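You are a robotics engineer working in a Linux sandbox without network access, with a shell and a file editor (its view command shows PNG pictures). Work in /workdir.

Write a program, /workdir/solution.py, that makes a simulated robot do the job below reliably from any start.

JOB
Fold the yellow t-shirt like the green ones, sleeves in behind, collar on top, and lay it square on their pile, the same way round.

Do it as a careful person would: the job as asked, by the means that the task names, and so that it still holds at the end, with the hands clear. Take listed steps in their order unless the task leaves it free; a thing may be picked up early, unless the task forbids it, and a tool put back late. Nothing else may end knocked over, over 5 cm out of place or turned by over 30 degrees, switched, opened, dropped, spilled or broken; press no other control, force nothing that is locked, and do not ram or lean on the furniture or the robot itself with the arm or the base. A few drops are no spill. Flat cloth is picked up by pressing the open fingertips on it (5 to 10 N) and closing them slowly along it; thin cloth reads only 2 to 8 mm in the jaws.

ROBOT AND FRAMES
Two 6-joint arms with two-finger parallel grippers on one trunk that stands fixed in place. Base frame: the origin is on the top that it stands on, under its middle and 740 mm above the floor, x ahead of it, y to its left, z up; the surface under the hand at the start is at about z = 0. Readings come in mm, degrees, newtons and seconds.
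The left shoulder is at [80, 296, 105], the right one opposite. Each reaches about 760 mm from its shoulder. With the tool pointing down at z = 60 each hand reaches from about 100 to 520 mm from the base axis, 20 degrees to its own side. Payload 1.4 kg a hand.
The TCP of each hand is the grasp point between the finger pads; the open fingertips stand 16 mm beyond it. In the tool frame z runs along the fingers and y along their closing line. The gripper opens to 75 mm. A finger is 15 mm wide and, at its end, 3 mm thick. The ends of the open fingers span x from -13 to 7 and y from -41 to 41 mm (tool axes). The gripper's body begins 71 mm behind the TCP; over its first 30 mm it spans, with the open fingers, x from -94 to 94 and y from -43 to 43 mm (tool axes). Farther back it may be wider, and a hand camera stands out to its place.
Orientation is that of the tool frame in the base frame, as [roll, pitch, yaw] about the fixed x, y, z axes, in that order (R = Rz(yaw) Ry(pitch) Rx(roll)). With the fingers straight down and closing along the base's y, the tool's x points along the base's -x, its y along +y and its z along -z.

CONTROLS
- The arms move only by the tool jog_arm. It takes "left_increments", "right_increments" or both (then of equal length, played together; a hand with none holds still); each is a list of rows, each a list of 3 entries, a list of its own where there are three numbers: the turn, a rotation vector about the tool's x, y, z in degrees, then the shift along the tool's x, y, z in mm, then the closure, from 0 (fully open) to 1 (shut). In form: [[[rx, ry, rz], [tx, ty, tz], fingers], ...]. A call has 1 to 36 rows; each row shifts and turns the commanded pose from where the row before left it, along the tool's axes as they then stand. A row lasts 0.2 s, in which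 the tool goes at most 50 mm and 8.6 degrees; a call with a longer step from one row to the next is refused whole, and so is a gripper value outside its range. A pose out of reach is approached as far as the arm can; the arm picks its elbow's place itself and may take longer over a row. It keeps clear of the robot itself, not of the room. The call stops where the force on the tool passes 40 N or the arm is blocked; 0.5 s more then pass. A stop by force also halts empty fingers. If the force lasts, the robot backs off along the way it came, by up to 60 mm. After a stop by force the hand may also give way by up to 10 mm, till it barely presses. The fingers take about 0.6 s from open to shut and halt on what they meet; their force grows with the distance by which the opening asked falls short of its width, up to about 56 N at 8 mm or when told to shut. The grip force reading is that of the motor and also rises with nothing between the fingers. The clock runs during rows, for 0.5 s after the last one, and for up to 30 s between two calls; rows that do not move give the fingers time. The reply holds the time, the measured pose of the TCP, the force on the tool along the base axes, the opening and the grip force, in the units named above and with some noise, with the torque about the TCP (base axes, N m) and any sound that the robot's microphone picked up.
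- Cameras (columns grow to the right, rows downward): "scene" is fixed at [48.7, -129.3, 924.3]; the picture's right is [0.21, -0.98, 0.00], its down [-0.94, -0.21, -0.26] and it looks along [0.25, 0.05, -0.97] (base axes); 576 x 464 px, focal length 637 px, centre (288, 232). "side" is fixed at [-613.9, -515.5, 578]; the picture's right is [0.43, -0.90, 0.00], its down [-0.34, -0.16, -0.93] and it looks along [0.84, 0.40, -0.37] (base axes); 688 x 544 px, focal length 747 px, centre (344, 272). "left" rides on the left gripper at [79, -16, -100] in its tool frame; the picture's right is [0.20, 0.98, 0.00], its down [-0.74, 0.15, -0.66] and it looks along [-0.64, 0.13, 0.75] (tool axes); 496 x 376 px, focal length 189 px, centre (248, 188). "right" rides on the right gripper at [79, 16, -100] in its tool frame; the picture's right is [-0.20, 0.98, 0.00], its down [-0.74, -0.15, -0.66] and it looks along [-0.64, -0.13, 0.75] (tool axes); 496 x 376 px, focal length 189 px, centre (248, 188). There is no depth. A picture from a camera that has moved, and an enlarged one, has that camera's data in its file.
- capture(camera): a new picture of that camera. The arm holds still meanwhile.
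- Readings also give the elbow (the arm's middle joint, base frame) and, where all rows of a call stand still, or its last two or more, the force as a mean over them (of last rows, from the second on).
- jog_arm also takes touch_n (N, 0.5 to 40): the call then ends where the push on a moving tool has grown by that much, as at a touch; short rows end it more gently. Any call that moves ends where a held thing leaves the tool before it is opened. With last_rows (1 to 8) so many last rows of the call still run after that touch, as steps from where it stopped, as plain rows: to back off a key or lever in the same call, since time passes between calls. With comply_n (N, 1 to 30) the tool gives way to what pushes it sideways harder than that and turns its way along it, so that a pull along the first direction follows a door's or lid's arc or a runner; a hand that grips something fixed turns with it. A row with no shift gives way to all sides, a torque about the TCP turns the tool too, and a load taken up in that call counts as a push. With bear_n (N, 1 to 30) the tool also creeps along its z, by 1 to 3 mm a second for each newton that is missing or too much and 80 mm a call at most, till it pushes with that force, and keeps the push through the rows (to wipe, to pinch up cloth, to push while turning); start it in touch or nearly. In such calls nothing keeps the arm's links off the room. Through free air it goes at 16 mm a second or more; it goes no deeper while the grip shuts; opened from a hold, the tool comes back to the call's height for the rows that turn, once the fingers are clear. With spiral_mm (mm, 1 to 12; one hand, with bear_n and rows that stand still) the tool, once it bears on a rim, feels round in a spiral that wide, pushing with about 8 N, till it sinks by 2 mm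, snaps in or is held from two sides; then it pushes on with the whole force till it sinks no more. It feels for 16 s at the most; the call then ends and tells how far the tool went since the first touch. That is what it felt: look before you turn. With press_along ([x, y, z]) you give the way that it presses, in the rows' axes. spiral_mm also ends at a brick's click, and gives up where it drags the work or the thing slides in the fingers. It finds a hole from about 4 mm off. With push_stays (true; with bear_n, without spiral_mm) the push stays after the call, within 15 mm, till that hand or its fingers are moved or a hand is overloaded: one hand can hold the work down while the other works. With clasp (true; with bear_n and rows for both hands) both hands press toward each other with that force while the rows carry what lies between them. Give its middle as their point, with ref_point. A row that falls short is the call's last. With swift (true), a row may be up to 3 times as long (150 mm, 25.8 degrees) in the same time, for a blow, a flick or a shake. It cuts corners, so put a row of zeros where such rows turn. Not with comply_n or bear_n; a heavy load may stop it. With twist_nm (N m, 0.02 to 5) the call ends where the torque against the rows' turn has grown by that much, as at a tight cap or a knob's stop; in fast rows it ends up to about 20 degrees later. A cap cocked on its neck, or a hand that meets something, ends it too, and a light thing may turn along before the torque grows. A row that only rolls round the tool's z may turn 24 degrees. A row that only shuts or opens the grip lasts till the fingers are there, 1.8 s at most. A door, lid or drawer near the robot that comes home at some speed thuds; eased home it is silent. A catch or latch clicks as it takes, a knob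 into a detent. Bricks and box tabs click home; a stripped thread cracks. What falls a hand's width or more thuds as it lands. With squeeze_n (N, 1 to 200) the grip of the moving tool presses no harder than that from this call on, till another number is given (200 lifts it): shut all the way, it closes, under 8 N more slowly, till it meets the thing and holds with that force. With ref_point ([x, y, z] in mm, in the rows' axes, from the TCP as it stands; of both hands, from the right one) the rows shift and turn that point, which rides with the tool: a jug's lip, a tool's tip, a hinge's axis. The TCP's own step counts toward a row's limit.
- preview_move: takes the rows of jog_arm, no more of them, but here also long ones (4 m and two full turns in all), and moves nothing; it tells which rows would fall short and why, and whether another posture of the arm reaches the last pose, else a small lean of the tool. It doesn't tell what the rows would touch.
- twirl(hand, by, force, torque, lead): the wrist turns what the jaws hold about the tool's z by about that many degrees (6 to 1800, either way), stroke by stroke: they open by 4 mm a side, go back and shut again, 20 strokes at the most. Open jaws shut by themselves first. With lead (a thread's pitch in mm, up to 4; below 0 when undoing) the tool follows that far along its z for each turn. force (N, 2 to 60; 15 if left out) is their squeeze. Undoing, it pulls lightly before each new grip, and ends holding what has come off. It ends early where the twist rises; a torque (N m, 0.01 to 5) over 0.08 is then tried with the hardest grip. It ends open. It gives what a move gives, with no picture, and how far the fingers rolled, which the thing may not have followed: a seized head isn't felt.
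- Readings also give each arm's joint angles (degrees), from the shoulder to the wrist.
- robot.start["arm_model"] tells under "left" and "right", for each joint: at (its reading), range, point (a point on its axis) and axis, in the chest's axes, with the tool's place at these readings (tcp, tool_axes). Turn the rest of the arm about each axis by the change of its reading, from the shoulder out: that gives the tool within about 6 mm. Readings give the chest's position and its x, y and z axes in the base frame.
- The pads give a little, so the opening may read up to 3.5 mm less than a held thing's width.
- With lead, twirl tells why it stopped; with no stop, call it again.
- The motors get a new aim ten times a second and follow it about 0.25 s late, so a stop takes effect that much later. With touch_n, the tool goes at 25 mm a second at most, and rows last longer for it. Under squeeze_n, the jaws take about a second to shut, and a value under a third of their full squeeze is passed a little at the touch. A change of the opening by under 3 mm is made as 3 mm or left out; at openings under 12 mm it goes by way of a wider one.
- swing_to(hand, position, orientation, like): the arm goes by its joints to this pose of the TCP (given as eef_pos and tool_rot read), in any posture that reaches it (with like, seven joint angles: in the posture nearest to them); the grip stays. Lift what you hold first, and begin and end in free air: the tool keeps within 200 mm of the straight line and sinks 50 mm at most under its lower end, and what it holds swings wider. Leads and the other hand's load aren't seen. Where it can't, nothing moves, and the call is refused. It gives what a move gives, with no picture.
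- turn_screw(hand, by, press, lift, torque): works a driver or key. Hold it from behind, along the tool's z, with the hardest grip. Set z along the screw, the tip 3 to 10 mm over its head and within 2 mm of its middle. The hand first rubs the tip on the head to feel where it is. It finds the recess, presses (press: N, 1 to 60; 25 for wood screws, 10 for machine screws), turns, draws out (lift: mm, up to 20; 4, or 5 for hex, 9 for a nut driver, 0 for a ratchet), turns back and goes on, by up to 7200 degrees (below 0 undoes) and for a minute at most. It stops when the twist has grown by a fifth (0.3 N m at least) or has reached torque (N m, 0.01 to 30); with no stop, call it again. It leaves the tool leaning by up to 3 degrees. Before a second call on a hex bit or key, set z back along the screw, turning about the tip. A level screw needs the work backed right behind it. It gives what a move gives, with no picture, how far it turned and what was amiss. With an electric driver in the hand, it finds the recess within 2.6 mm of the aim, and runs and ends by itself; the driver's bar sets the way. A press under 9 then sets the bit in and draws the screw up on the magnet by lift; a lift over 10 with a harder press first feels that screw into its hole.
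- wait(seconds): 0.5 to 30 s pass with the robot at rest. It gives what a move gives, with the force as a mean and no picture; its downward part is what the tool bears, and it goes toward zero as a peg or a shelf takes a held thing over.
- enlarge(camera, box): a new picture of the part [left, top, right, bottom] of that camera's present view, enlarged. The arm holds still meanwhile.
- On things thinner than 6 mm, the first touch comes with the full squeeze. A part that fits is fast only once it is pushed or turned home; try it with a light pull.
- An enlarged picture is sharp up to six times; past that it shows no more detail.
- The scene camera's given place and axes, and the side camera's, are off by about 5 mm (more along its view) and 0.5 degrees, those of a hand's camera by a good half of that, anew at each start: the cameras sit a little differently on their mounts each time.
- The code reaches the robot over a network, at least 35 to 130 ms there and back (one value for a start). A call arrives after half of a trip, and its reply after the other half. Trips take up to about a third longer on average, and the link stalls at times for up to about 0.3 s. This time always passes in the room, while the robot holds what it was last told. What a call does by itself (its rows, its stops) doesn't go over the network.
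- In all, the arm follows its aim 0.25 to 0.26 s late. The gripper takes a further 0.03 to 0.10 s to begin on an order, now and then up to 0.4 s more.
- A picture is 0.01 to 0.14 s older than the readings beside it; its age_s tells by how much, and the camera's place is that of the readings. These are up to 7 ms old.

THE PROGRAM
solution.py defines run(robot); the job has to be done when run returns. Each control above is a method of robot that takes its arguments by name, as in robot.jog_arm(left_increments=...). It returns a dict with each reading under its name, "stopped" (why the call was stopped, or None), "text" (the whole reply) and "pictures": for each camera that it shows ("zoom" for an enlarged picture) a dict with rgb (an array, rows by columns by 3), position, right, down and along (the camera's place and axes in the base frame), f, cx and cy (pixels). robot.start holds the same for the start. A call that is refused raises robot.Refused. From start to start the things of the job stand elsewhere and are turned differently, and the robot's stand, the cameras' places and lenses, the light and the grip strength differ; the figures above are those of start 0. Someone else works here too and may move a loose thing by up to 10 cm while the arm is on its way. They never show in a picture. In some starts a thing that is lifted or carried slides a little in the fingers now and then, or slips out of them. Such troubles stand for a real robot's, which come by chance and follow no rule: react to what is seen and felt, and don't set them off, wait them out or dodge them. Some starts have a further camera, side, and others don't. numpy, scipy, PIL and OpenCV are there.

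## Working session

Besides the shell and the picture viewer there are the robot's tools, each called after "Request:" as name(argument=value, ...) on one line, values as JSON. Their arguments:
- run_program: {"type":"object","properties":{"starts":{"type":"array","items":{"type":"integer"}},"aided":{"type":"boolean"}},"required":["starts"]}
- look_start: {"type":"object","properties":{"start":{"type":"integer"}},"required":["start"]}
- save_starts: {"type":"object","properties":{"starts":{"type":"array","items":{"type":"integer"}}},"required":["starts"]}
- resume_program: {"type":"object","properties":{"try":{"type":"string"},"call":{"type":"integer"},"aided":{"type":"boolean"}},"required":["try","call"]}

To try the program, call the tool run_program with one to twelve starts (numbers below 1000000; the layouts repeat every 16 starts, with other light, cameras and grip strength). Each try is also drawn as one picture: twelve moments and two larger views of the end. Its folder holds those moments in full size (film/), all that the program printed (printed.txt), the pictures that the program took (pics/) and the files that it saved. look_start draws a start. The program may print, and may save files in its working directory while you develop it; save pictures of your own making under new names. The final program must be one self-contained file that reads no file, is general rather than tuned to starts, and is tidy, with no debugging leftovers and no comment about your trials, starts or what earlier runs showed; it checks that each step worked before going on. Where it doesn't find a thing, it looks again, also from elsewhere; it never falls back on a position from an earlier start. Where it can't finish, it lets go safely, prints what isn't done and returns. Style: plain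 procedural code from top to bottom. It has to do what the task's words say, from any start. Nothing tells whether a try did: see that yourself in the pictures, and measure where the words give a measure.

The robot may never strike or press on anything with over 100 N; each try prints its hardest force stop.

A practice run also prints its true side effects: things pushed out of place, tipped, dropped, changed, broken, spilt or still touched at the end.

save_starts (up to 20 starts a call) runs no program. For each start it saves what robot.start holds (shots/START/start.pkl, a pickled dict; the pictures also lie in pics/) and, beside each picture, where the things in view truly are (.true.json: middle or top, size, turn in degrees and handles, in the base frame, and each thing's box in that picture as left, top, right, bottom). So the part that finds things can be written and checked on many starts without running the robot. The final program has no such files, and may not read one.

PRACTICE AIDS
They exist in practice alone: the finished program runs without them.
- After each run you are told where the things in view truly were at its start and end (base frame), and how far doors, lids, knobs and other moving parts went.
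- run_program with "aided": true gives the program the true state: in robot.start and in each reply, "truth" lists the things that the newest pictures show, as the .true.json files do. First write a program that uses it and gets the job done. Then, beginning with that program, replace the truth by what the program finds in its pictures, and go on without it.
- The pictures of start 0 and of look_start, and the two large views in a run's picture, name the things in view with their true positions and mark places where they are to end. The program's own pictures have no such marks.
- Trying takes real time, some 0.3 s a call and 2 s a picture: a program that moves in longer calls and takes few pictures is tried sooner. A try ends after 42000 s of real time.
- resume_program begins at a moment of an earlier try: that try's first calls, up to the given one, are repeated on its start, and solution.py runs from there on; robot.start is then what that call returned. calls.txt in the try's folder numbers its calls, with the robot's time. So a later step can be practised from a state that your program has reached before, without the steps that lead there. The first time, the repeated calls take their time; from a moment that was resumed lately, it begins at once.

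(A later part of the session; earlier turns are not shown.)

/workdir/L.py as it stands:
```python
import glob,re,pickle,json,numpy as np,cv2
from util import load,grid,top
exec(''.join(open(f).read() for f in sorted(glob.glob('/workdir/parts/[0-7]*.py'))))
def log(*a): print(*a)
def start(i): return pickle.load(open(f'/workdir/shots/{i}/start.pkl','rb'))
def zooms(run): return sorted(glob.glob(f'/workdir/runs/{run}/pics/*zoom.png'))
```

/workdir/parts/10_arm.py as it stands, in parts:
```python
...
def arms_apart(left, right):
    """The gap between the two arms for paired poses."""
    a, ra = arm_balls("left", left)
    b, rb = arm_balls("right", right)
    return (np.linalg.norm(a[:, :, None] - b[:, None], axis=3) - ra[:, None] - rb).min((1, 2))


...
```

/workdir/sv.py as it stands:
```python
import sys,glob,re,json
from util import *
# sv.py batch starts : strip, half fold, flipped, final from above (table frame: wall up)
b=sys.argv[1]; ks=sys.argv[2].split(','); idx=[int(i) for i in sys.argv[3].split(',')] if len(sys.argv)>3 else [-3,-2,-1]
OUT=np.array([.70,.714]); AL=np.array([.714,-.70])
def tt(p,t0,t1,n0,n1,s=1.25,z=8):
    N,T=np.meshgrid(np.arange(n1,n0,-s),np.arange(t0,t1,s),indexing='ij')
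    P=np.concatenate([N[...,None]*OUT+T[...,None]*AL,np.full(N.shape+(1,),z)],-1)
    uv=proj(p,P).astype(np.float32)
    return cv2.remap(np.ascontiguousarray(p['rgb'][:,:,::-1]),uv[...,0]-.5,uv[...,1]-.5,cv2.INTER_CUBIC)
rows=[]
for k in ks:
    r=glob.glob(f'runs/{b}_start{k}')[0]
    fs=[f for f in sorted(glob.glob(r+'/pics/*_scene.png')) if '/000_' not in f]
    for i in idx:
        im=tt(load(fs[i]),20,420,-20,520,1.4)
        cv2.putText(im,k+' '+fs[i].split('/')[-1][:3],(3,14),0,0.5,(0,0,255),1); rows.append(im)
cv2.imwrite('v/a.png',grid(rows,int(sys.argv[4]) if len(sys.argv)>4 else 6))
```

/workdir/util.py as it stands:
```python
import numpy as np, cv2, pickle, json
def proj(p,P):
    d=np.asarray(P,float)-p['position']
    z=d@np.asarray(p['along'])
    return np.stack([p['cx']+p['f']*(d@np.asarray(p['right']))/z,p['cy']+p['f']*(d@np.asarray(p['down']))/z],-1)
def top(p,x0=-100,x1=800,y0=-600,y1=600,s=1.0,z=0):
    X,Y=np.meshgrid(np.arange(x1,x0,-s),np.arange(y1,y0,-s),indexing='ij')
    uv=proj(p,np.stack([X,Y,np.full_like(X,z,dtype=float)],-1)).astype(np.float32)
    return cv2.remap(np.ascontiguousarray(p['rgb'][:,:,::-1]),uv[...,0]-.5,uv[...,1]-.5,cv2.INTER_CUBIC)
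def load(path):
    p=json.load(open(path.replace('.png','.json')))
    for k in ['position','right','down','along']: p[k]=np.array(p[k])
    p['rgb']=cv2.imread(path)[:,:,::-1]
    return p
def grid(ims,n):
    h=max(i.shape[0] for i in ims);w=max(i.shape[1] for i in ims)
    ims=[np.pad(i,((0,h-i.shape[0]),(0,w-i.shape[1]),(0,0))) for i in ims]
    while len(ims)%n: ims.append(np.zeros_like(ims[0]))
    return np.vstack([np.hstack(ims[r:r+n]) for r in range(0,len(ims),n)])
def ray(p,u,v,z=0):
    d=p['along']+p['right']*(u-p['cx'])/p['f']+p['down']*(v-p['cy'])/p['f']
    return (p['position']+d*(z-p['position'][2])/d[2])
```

View /workdir/v/a.png

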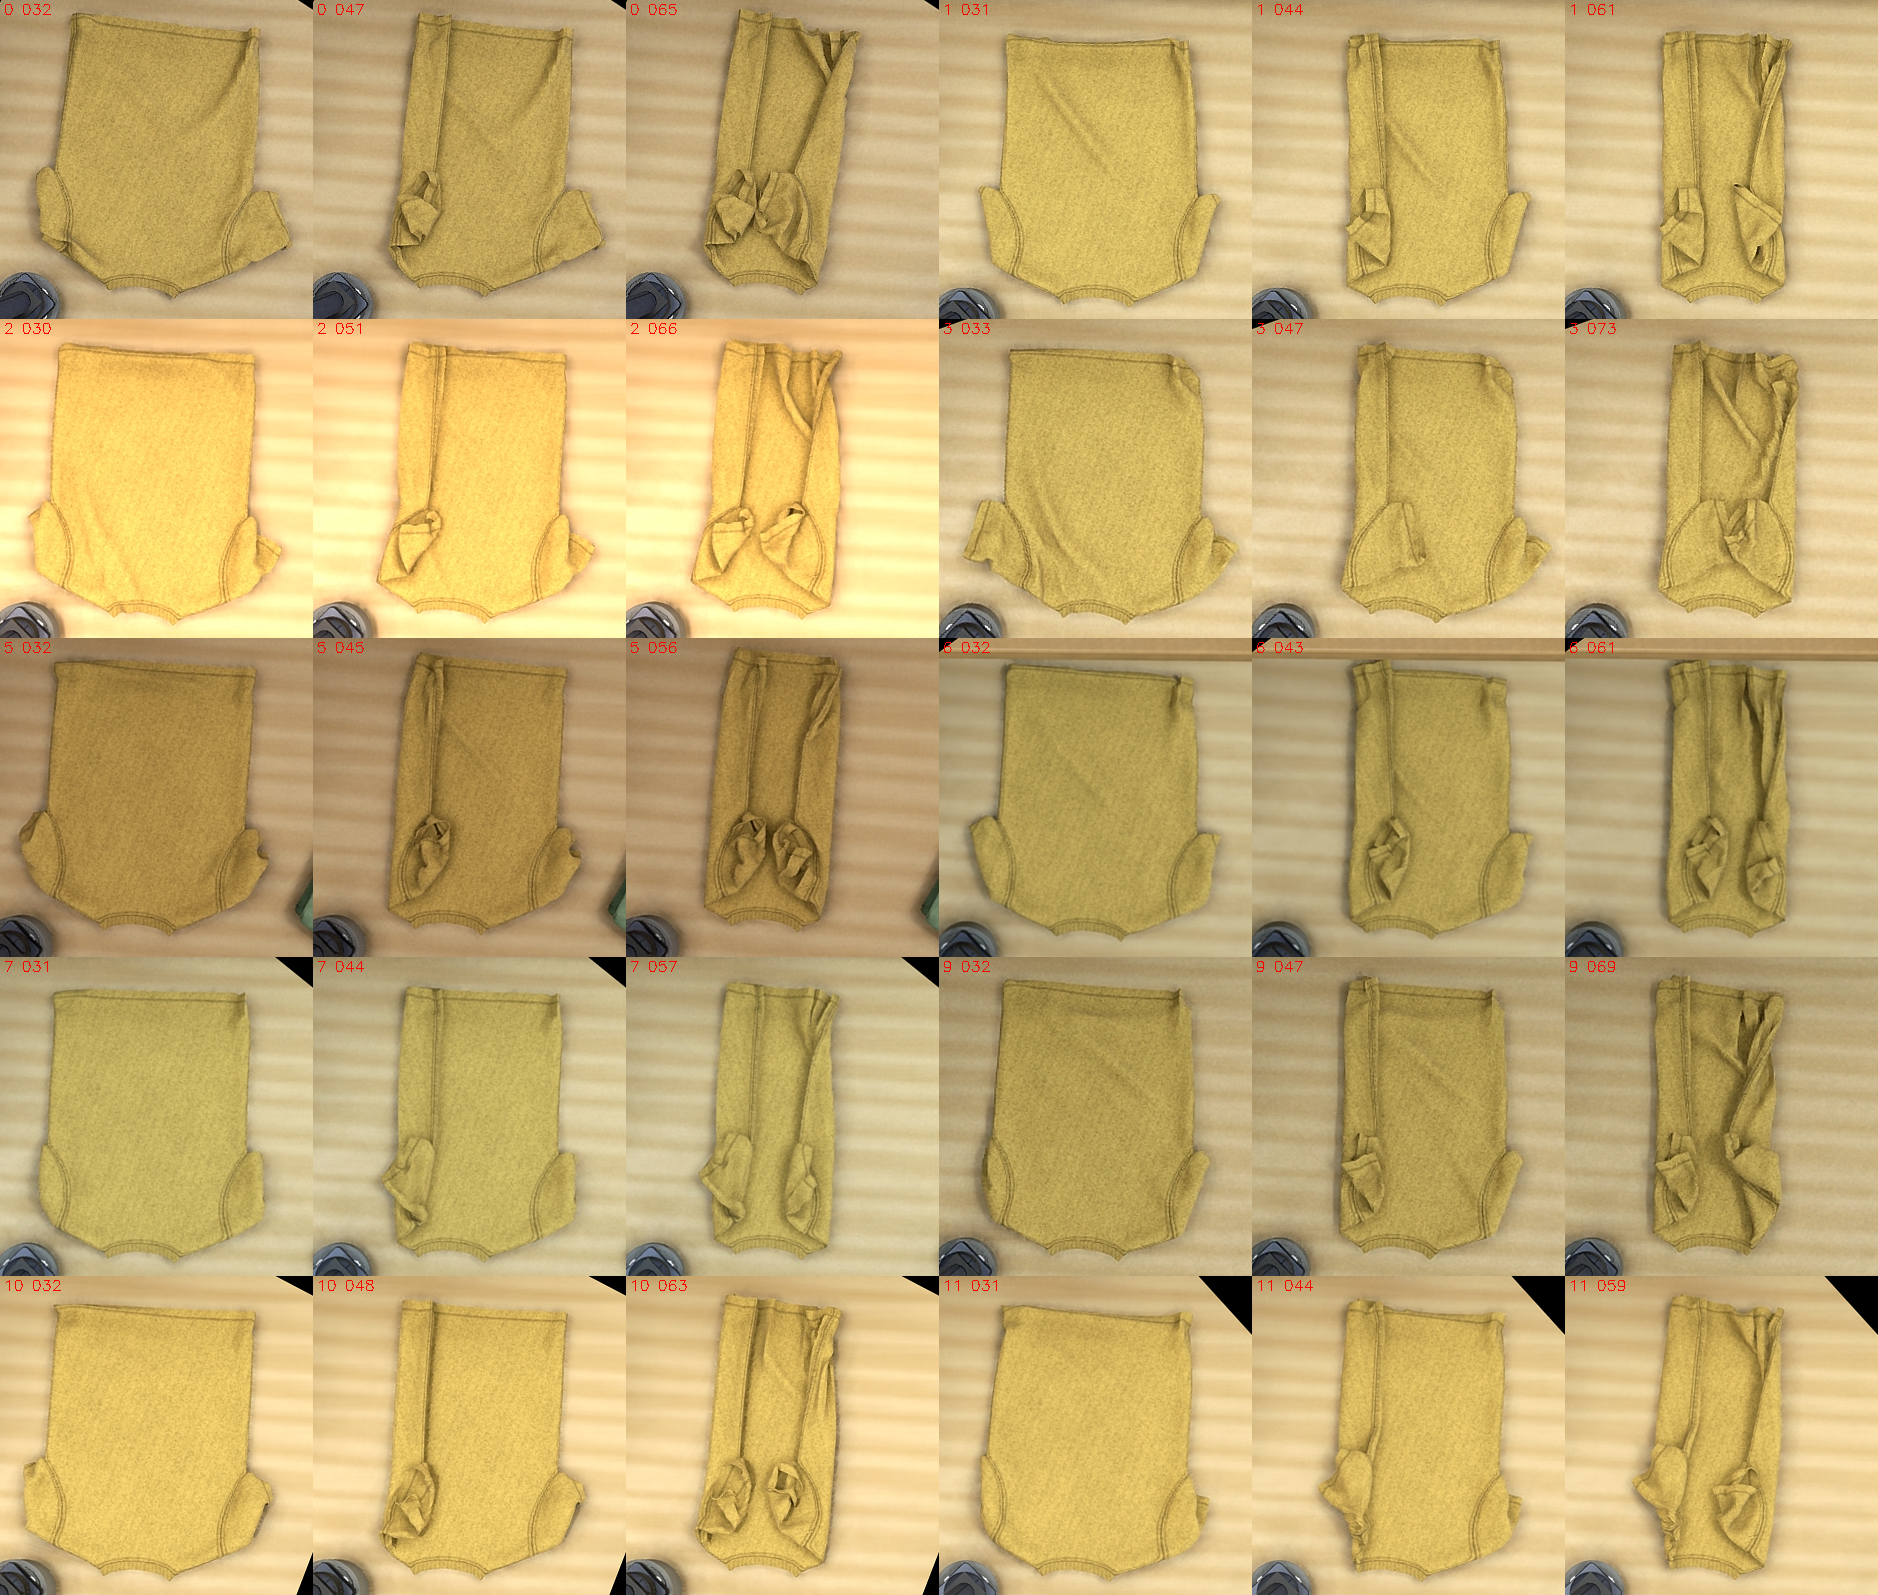

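```bash
cd /workdir && python - <<'E'
import glob,re
from util import *
src=open('sv.py').read()
exec(src[src.index('OUT='):src.index('rows=[]')])
ims=[]
for k in [4]:
    fs=[f for f in sorted(glob.glob(f'runs/017_start{k}/pics/*_scene.png')) if '/000_' not in f]
    for f in fs:
        im=tt(load(f),-60,480,-30,520,1.8); cv2.putText(im,f'{k} '+f.split('/')[-1][:3],(3,14),0,0.5,(0,0,255),1); ims.append(im)
cv2.imwrite('v/a.png',grid(ims,6))
E
grep -E "pinch|hover|LOOK" runs/017_start4/log.txt | head -12 | cut -c1-150; for k in 0 1 2 3 5 6 7 8 9 10 11; do grep -m1 pinch runs/017_start$k/log.txt; done; python - <<'E'
from L import *
for l,r in [([252,71,7,6,1,-2,.5],[361,-59,10,4,24,89,.5]),([427,227,5,15,16,-52,.5],[455,156,28,38,-1,2,.5])]:
    print(arms_apart(np.array([l]),np.array([r])))
E
for k in 2 3 5 6 7 9 10 11; do grep -E "hover" runs/017_start$k/log.txt | tail -1; done; grep -B1 -A3 "blocked" runs/017_start7/log.txt | cut -c1-200; grep -h widen runs/017_start{3,5,7}/log.txt
```

```text
LOOK 2.4 area 31 print 0
  hover 5.1 r [160,-182,47,-12,1,-1] e[-7,-8,8] gap 43.4
  pinch 9.1 r [170,-170,23,-10,1,0] e[0,1,6] gap 0.0
LOOK 12.9 area 31 print 0
  hover 15.2 r [234,-261,28,-3,1,-4] e[-16,-4,8] gap 36.9
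  pinch 23.5 r [251,-256,6,0,0,-5] e[-2,-1,14] gap 0.0
  hover 25.8 r [246,-256,23,-1,-1,-6] e[-2,-6,3] gap 36.4
  pinch 29.9 r [246,-248,5,0,0,-5] e[0,-1,14] gap 2.1
  hover 39.2 l [302,-22,30,-1,-1,-21] e[-4,5,10] gap 37.2
  pinch 47.6 l [303,-31,4,1,-2,-22] e[-3,-5,21] gap 2.6
LOOK 63.1 area 59 print 35
  hover 67.1 l [295,82,28,-1,-1,-21] e[-4,4,8] gap 37.4 r [515,-13,30,23,-3,7] e[-7,-4,10] gap 37.4
  pinch 9.2 r [172,-168,22,0,1,15] e[-1,4,5] gap 2.6
  pinch 10.0 r [170,-168,22,0,1,15] e[-2,-1,5] gap 2.8
  pinch 10.2 r [171,-167,23,1,1,15] e[2,2,6] gap 2.4
  pinch 14.9 r [168,-170,21,-10,1,0] e[-1,2,4] gap 1.8
  pinch 14.6 r [167,-168,23,-10,1,1] e[-2,2,6] gap 1.6
  pinch 9.5 r [168,-171,23,-9,1,1] e[-2,4,6] gap 2.0
  pinch 9.8 r [170,-167,22,0,1,15] e[1,0,5] gap 2.2
  pinch 9.3 r [167,-168,22,-10,1,1] e[-3,1,5] gap 1.6
  pinch 14.2 r [167,-172,23,-10,1,0] e[-2,2,6] gap 1.9
  pinch 9.7 r [170,-169,23,-9,1,1] e[-1,3,6] gap 1.9
  pinch 9.7 r [173,-169,23,1,1,15] e[0,2,6] gap 2.8
[16.56957813]
[-19.5417112]
  hover 156.4 l [236,101,26,8,0,-3] e[-11,7,6] gap 36.0 r [358,-44,25,-1,9,89] e[0,-3,5] gap 35.7
  hover 217.6 l [236,78,24,5,0,-11] e[-6,3,4] gap 36.0
  hover 136.7 l [221,68,20,3,-1,1] e[-6,11,0] gap 36.0 r [341,-51,25,-1,19,84] e[5,-3,5] gap 36.0
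  hover 117.8 l [264,83,29,4,0,-2] e[-3,7,9] gap 35.1 r [378,-67,27,-1,14,84] e[-2,-6,7] gap 35.4
  hover 162.0 l [230,79,21,21,3,-9] e[-10,11,1] gap 37.0 r [346,-70,31,-1,1,83] e[-5,-8,11] gap 35.6
  hover 144.8 l [247,92,20,17,0,-2] e[-11,11,0] gap 35.1 r [340,-51,41,-1,10,91] e[-12,-6,21] gap 35.9
  hover 185.3 l [226,99,24,17,1,-5] e[-9,13,4] gap 37.2 r [344,-56,30,-1,1,87] e[-10,-7,10] gap 35.3
  hover 142.0 l [228,84,24,16,5,-16] e[-10,8,4] gap 35.4 r [365,-48,32,0,1,75] e[-6,-2,12] gap 36.1
  edge right -23.5 [517. 121.  14.]
STOP stopped in row 7 (left hand): the arm was blocked (arm near the other arm); the commanded pose is now the measured one [] [([405.0, 236.0, 8.0], [0.2, 0.7, 1.7]), ([499.0, 145.0, 16.0], [-0.6, -0
STOP None ['row 6 (row 6: the arm would meet the other arm; short by 3.0 mm and 0.0 degrees)'] [([405.0, 235.0, 6.0], [-7.1, 5.3, 6.7]), ([498.0, 146.0, 15.0], [7.7, 5.7, 7.6])]
STOP stopped in row 7 (left hand): the arm was blocked (arm near the other arm); the commanded pose is now the measured one [] [([406.0, 236.0, 8.0], [-0.5, -0.6, 1.8]), ([499.0, 146.0, 16.0], [-0.3, 
  pinch 140.8 l [406,236,8,12,14,121] e[0,0,0] gap 3.2 r [500,145,17,41,2,-3] e[0,0,0] gap 6.2
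  half 144.9 l [140,-37,33,3,4,57] e[4,10,9] gap 3.0 r [229,-99,28,-1,4,-1] e[-2,1,4] gap 6.2
   truth [[[154,-66,46],[259,-123,31],[305,-59,23],[174,38,10]],[208,-111,1],0.25,54]
  widen 415 404 [-0.8, -2.3, -7.7] [-7.8, -5.1, -3.3]
  widen 414 410 [2.2, -3.9, 8.3] [1.9, 2.5, 5.4]
```

View /workdir/v/a.png

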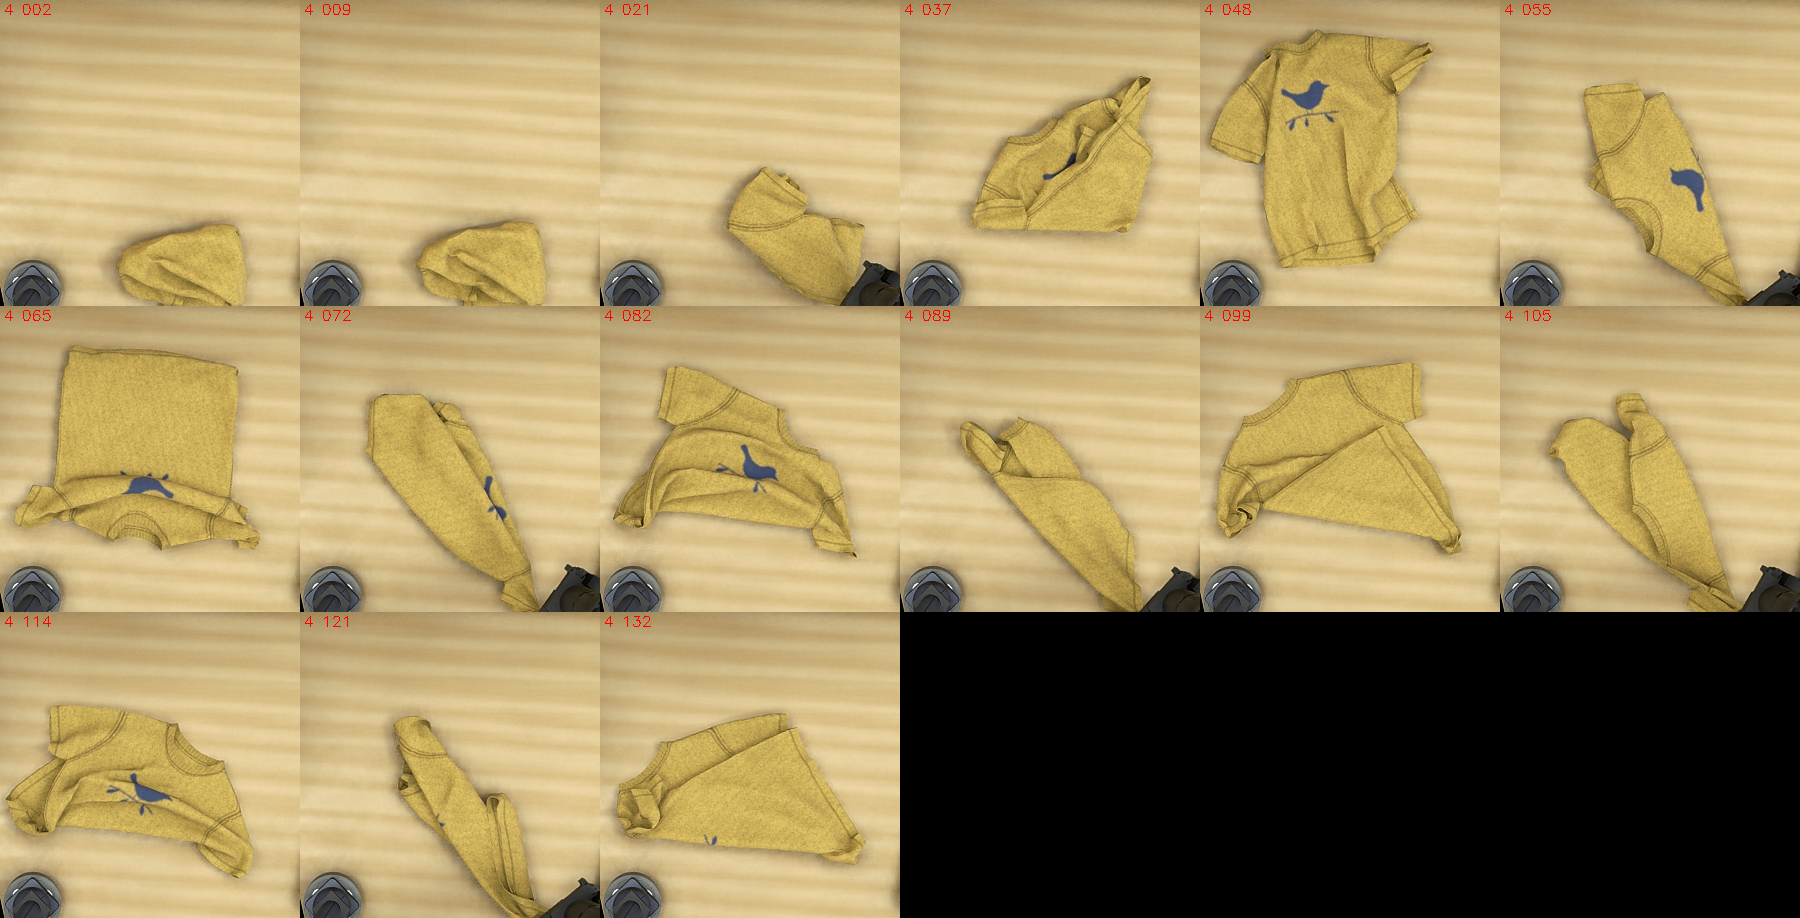

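```bash
cd /workdir && head -40 runs/017_start1/calls.txt | cut -c1-110; echo; sed -n 1,16p runs/017_start4/calls.txt | cut -c1-110; cat t.py mock.py L.py
```

```text
1 2.5 s jog_arm
2 2.6 s capture
3 5.2 s jog_arm
4 6.8 s jog_arm
5 10.0 s jog_arm
6 15.8 s jog_arm
7 15.8 s capture
8 18.6 s jog_arm
9 20.3 s jog_arm
10 23.7 s jog_arm
11 27.9 s jog_arm
12 30.5 s jog_arm
13 31.9 s jog_arm
14 34.8 s jog_arm
15 34.9 s capture
16 39.1 s jog_arm
17 40.3 s jog_arm
18 53.1 s jog_arm
19 56.7 s jog_arm
20 59.9 s jog_arm
21 61.7 s jog_arm
22 65.5 s jog_arm
23 65.5 s capture
24 69.1 s jog_arm
25 70.2 s jog_arm
26 70.3 s capture
27 70.3 s capture
28 72.1 s jog_arm
29 72.2 s capture
30 74.3 s jog_arm
31 76.5 s jog_arm
32 77.8 s jog_arm
33 80.8 s jog_arm
34 80.9 s capture
35 84.4 s jog_arm
36 86.5 s jog_arm
37 86.6 s capture
38 86.6 s capture
39 88.4 s jog_arm
40 89.2 s swing_to

1 2.4 s jog_arm
2 2.5 s capture
3 5.1 s jog_arm
4 6.3 s jog_arm
5 9.1 s jog_arm
6 10.5 s jog_arm
7 12.9 s jog_arm
8 12.9 s capture
9 15.2 s jog_arm
10 16.3 s jog_arm
11 23.5 s jog_arm
12 24.5 s jog_arm
13 25.8 s jog_arm
14 27.0 s jog_arm
15 29.9 s jog_arm
16 36.0 s jog_arm
from mock import *
import sys,time
PILE+= [[493,-341,-45],[450,-528,-41],[449,-374,-75],[479,-364,-40]]
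def S(run,k): return load(sorted(glob.glob(f'/workdir/runs/{run}/pics/*zoom.png'))[k])
def poly_pic(m,pts):
    from util import proj
    p=dict(m.start['pictures']['scene']); p={k:(np.array(v) if k in('position','right','down','along') else v) for k,v in p.items()}
    q0=m.g['remounted'](p,m.g['room']['scene error']); im=np.full(p['rgb'].shape,(215,180,130),np.uint8); cv2.fillPoly(im,[proj(q0,[[*q,0] for q in pts]).astype(np.int32)],(200,170,70)); p['rgb']=im; return p
def green_pic(m,p,i,yellow=False):
    from util import proj
    p={k:(np.array(v) if k in('position','right','down','along') else v) for k,v in p.items()}
    H=m.g['HALF_TOP']; o=np.vstack([H,(H*[1,-1])[::-1]]); d=m.g['toward'](PILE[i][2]+90); F=np.array([d,[-d[1],d[0]]]); im=np.full(p['rgb'].shape,(215,180,130),np.uint8)
    for q,c in ((o,(200,170,70) if yellow else (120,160,120)),(np.array([[-30,-30],[-30,30],[-70,30],[-70,-30]]),(50,70,120))):
        cv2.fillPoly(im,[proj(p,np.c_[q@F+PILE[i][:2],np.full(len(q),40)]).astype(np.int32)],c)
    p['rgb']=im; return p
class M(Mock):
    def capture(s,camera):
        r=dict(s.r); g=s.g
        if camera=='scene':
            k=s.k; s.k+=1; tn=lambda t,n:t*TT+n*N
            import inspect; fr=inspect.stack()[2]; who=fr.function
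            if k==0: p=s.start['pictures']['scene']
            elif k<4:
                j=s.i if s.i<12 and s.i!=8 else 10; p=S(f'016_start{j}',k-1)
                if j!=s.i: p=g['remounted'](p,g['scene_error'](pickle.load(open(f'/workdir/shots/{j}/start.pkl','rb'))['pictures']['scene'])-g['room']['scene error'])
            elif who=='fold_sides':
                b=s.body=fr.frame.f_locals['body']; e=g['remounted']; p=poly_pic(s,[b['hem']+b['axis']*v+g['left_of'](b['axis'])*u for v,u in ((0,92),(0,-92),(420,-92),(420,92))])
            elif who=='fold_hem_up': b=s.body; p=poly_pic(s,g['corners_of'](b['hem']+b['axis']*308,b['axis']))
            else:
                p=s.start['pictures']['scene']
        elif camera=='right' and s.r['right_eef_pos'][2]>100: p=green_pic(s,hand_pic(s,camera),s.i,'placed' in open('log.txt').read())
        else: p=hand_pic(s,camera)
        r['pictures']={camera:p}; return r
    def enlarge(s,camera,box): return dict(s.r)
def go(i):
    os.makedirs('/tmp/m',exist_ok=True); os.chdir('/tmp/m'); open('log.txt','w').close()
    g={}; exec(compile(open('/workdir/solution.py').read(),'solution.py','exec'),g); m=M(i); m.g=g; m.i=i; m.k=0; t=time.time(); g['run'](m); print('==',i,'T',m.r['time'],'cpu',round(time.time()-t,1)); return open('log.txt').read()
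if __name__=='__main__':
    for i in sys.argv[2:]:
        print('\n'.join(l[:190] for l in go(int(i)).split('\n') if any(k in l for k in sys.argv[1].split(','))))
from util import load
import glob, pickle, sys, os, numpy as np
from scipy.spatial.transform import Rotation as Rot
PILE=[[449,-400,-61],[397,-492,-24],[500,-366,-57],[450,-426,-71],[472,-367,-62],[474,-321,-73],[525,-378,-11],[406,-432,-29],[475,-325,-52],[524,-372,-68],[470,-387,-26],[469,-441,-32]]
class Mock:
    class Refused(Exception): pass
    def __init__(s,i,truths=(),pics=()):
        s.pics=[load(p) if isinstance(p,str) else p for p in pics]
        s.start=pickle.load(open(f'/workdir/shots/{i}/start.pkl','rb')); s.start['truth']=[dict(name='green',centre=PILE[i][:2]+[31],yaw=PILE[i][2])]; s.r=dict(s.start); s.truths=list(truths)
        s.P={h:[np.array(s.r[h+'_eef_pos']),Rot.from_euler('xyz',s.r[h+'_tool_rot'],degrees=True)] for h in ('left','right')}
    def jog_arm(s,swift=False,**k):
        n=0
        for h in s.P:
            for t,sh,c in k.get(h+'_increments',[]):
                assert np.linalg.norm(t)<=(25.8 if swift else 8.6) and np.linalg.norm(sh)<=(150 if swift else 50),(t,sh)
                s.P[h][0]=s.P[h][0]+s.P[h][1].apply(sh); s.P[h][1]=s.P[h][1]*Rot.from_rotvec(t,degrees=True)
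                s.r[h+'_finger_gap']=max(2,75*(1-c))
            n=max(n,len(k.get(h+'_increments',[])))
            s.r[h+'_eef_pos']=list(s.P[h][0]+[0,0,max(0,3-(s.P[h][0]+s.P[h][1].apply([-3,0,16]))[2])]); s.r[h+'_tool_rot']=list(s.P[h][1].as_euler('xyz',degrees=True))
        assert 0<n<=36
        s.r['time']=round(s.r['time']+0.2*n+0.6,1); return dict(s.r)
    def wait(s,seconds): return dict(s.r)
    def swing_to(s,hand,position,orientation):
        s.P[hand]=[np.array(position),Rot.from_euler('xyz',orientation,degrees=True)]; s.r[hand+'_eef_pos']=list(position); s.r[hand+'_tool_rot']=list(orientation); return dict(s.r)
    def capture(s,camera):
        r=dict(s.r)
        if camera in s.P: r['pictures']={camera:hand_pic(s,camera)}
        if s.truths and camera=='scene':
            T=s.truths.pop(0); r['truth']=[dict(name='yellow',own_corners=T[:4],neck=T[4],lies_open=0,top_z=0)]
        return r
    def enlarge(s,camera,box):
        r=dict(s.r)
        if camera=='side': return r
        r['pictures']={'zoom':(s.pics.pop(0) if len(s.pics)>1 else s.pics[0]) if s.pics else s.start['pictures'][camera]}; return r
def test(i,truths,pics=(),path='/workdir/solution.py'):
    os.makedirs('/tmp/m',exist_ok=True); os.chdir('/tmp/m'); open('log.txt','w').close()
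    g={}; exec(open(path).read(),g); m=Mock(i,truths,pics); g['run'](m); print('T',m.r['time']); return open('log.txt').read()

def hand_pic(s,h):
    p=dict(s.start['pictures'][h]); R0=Rot.from_euler('xyz',s.start[h+'_tool_rot'],degrees=True); R=s.P[h][1]*R0.inv()
    p['position']=s.P[h][0]+R.apply(np.array(p['position'])-s.start[h+'_eef_pos'])
    for k in ('right','down','along'): p[k]=R.apply(p[k])
    p['rgb']=np.full_like(p['rgb'],120); return p
def Z(run,k=-1): return sorted(glob.glob(f'/workdir/runs/{run}/pics/*zoom.png'))[k]

import cv2
N=np.array([.7,.714]);TT=np.array([.714,-.7])
def syn(poly):
    from util import proj
    p=dict(position=np.array([300.,0,900]),right=np.array([0,-1.,0]),down=np.array([-1.,0,0]),along=np.array([0,0,-1.]),f=500,cx=350,cy=350)
    im=np.full((700,700,3),(215,180,130),np.uint8); cv2.fillPoly(im,[proj(p,[[*(t*TT+n*N),0] for t,n in poly]).astype(np.int32)],(200,170,70)); p['rgb']=im; return p
def rect(t0,t1,n0,n1): return syn([(t0,n0),(t1,n0),(t1,n1),(t0,n1)])
import glob,re,pickle,json,numpy as np,cv2
from util import load,grid,top
exec(''.join(open(f).read() for f in sorted(glob.glob('/workdir/parts/[0-7]*.py'))))
def log(*a): print(*a)
def start(i): return pickle.load(open(f'/workdir/shots/{i}/start.pkl','rb'))
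def zooms(run): return sorted(glob.glob(f'/workdir/runs/{run}/pics/*zoom.png'))
```

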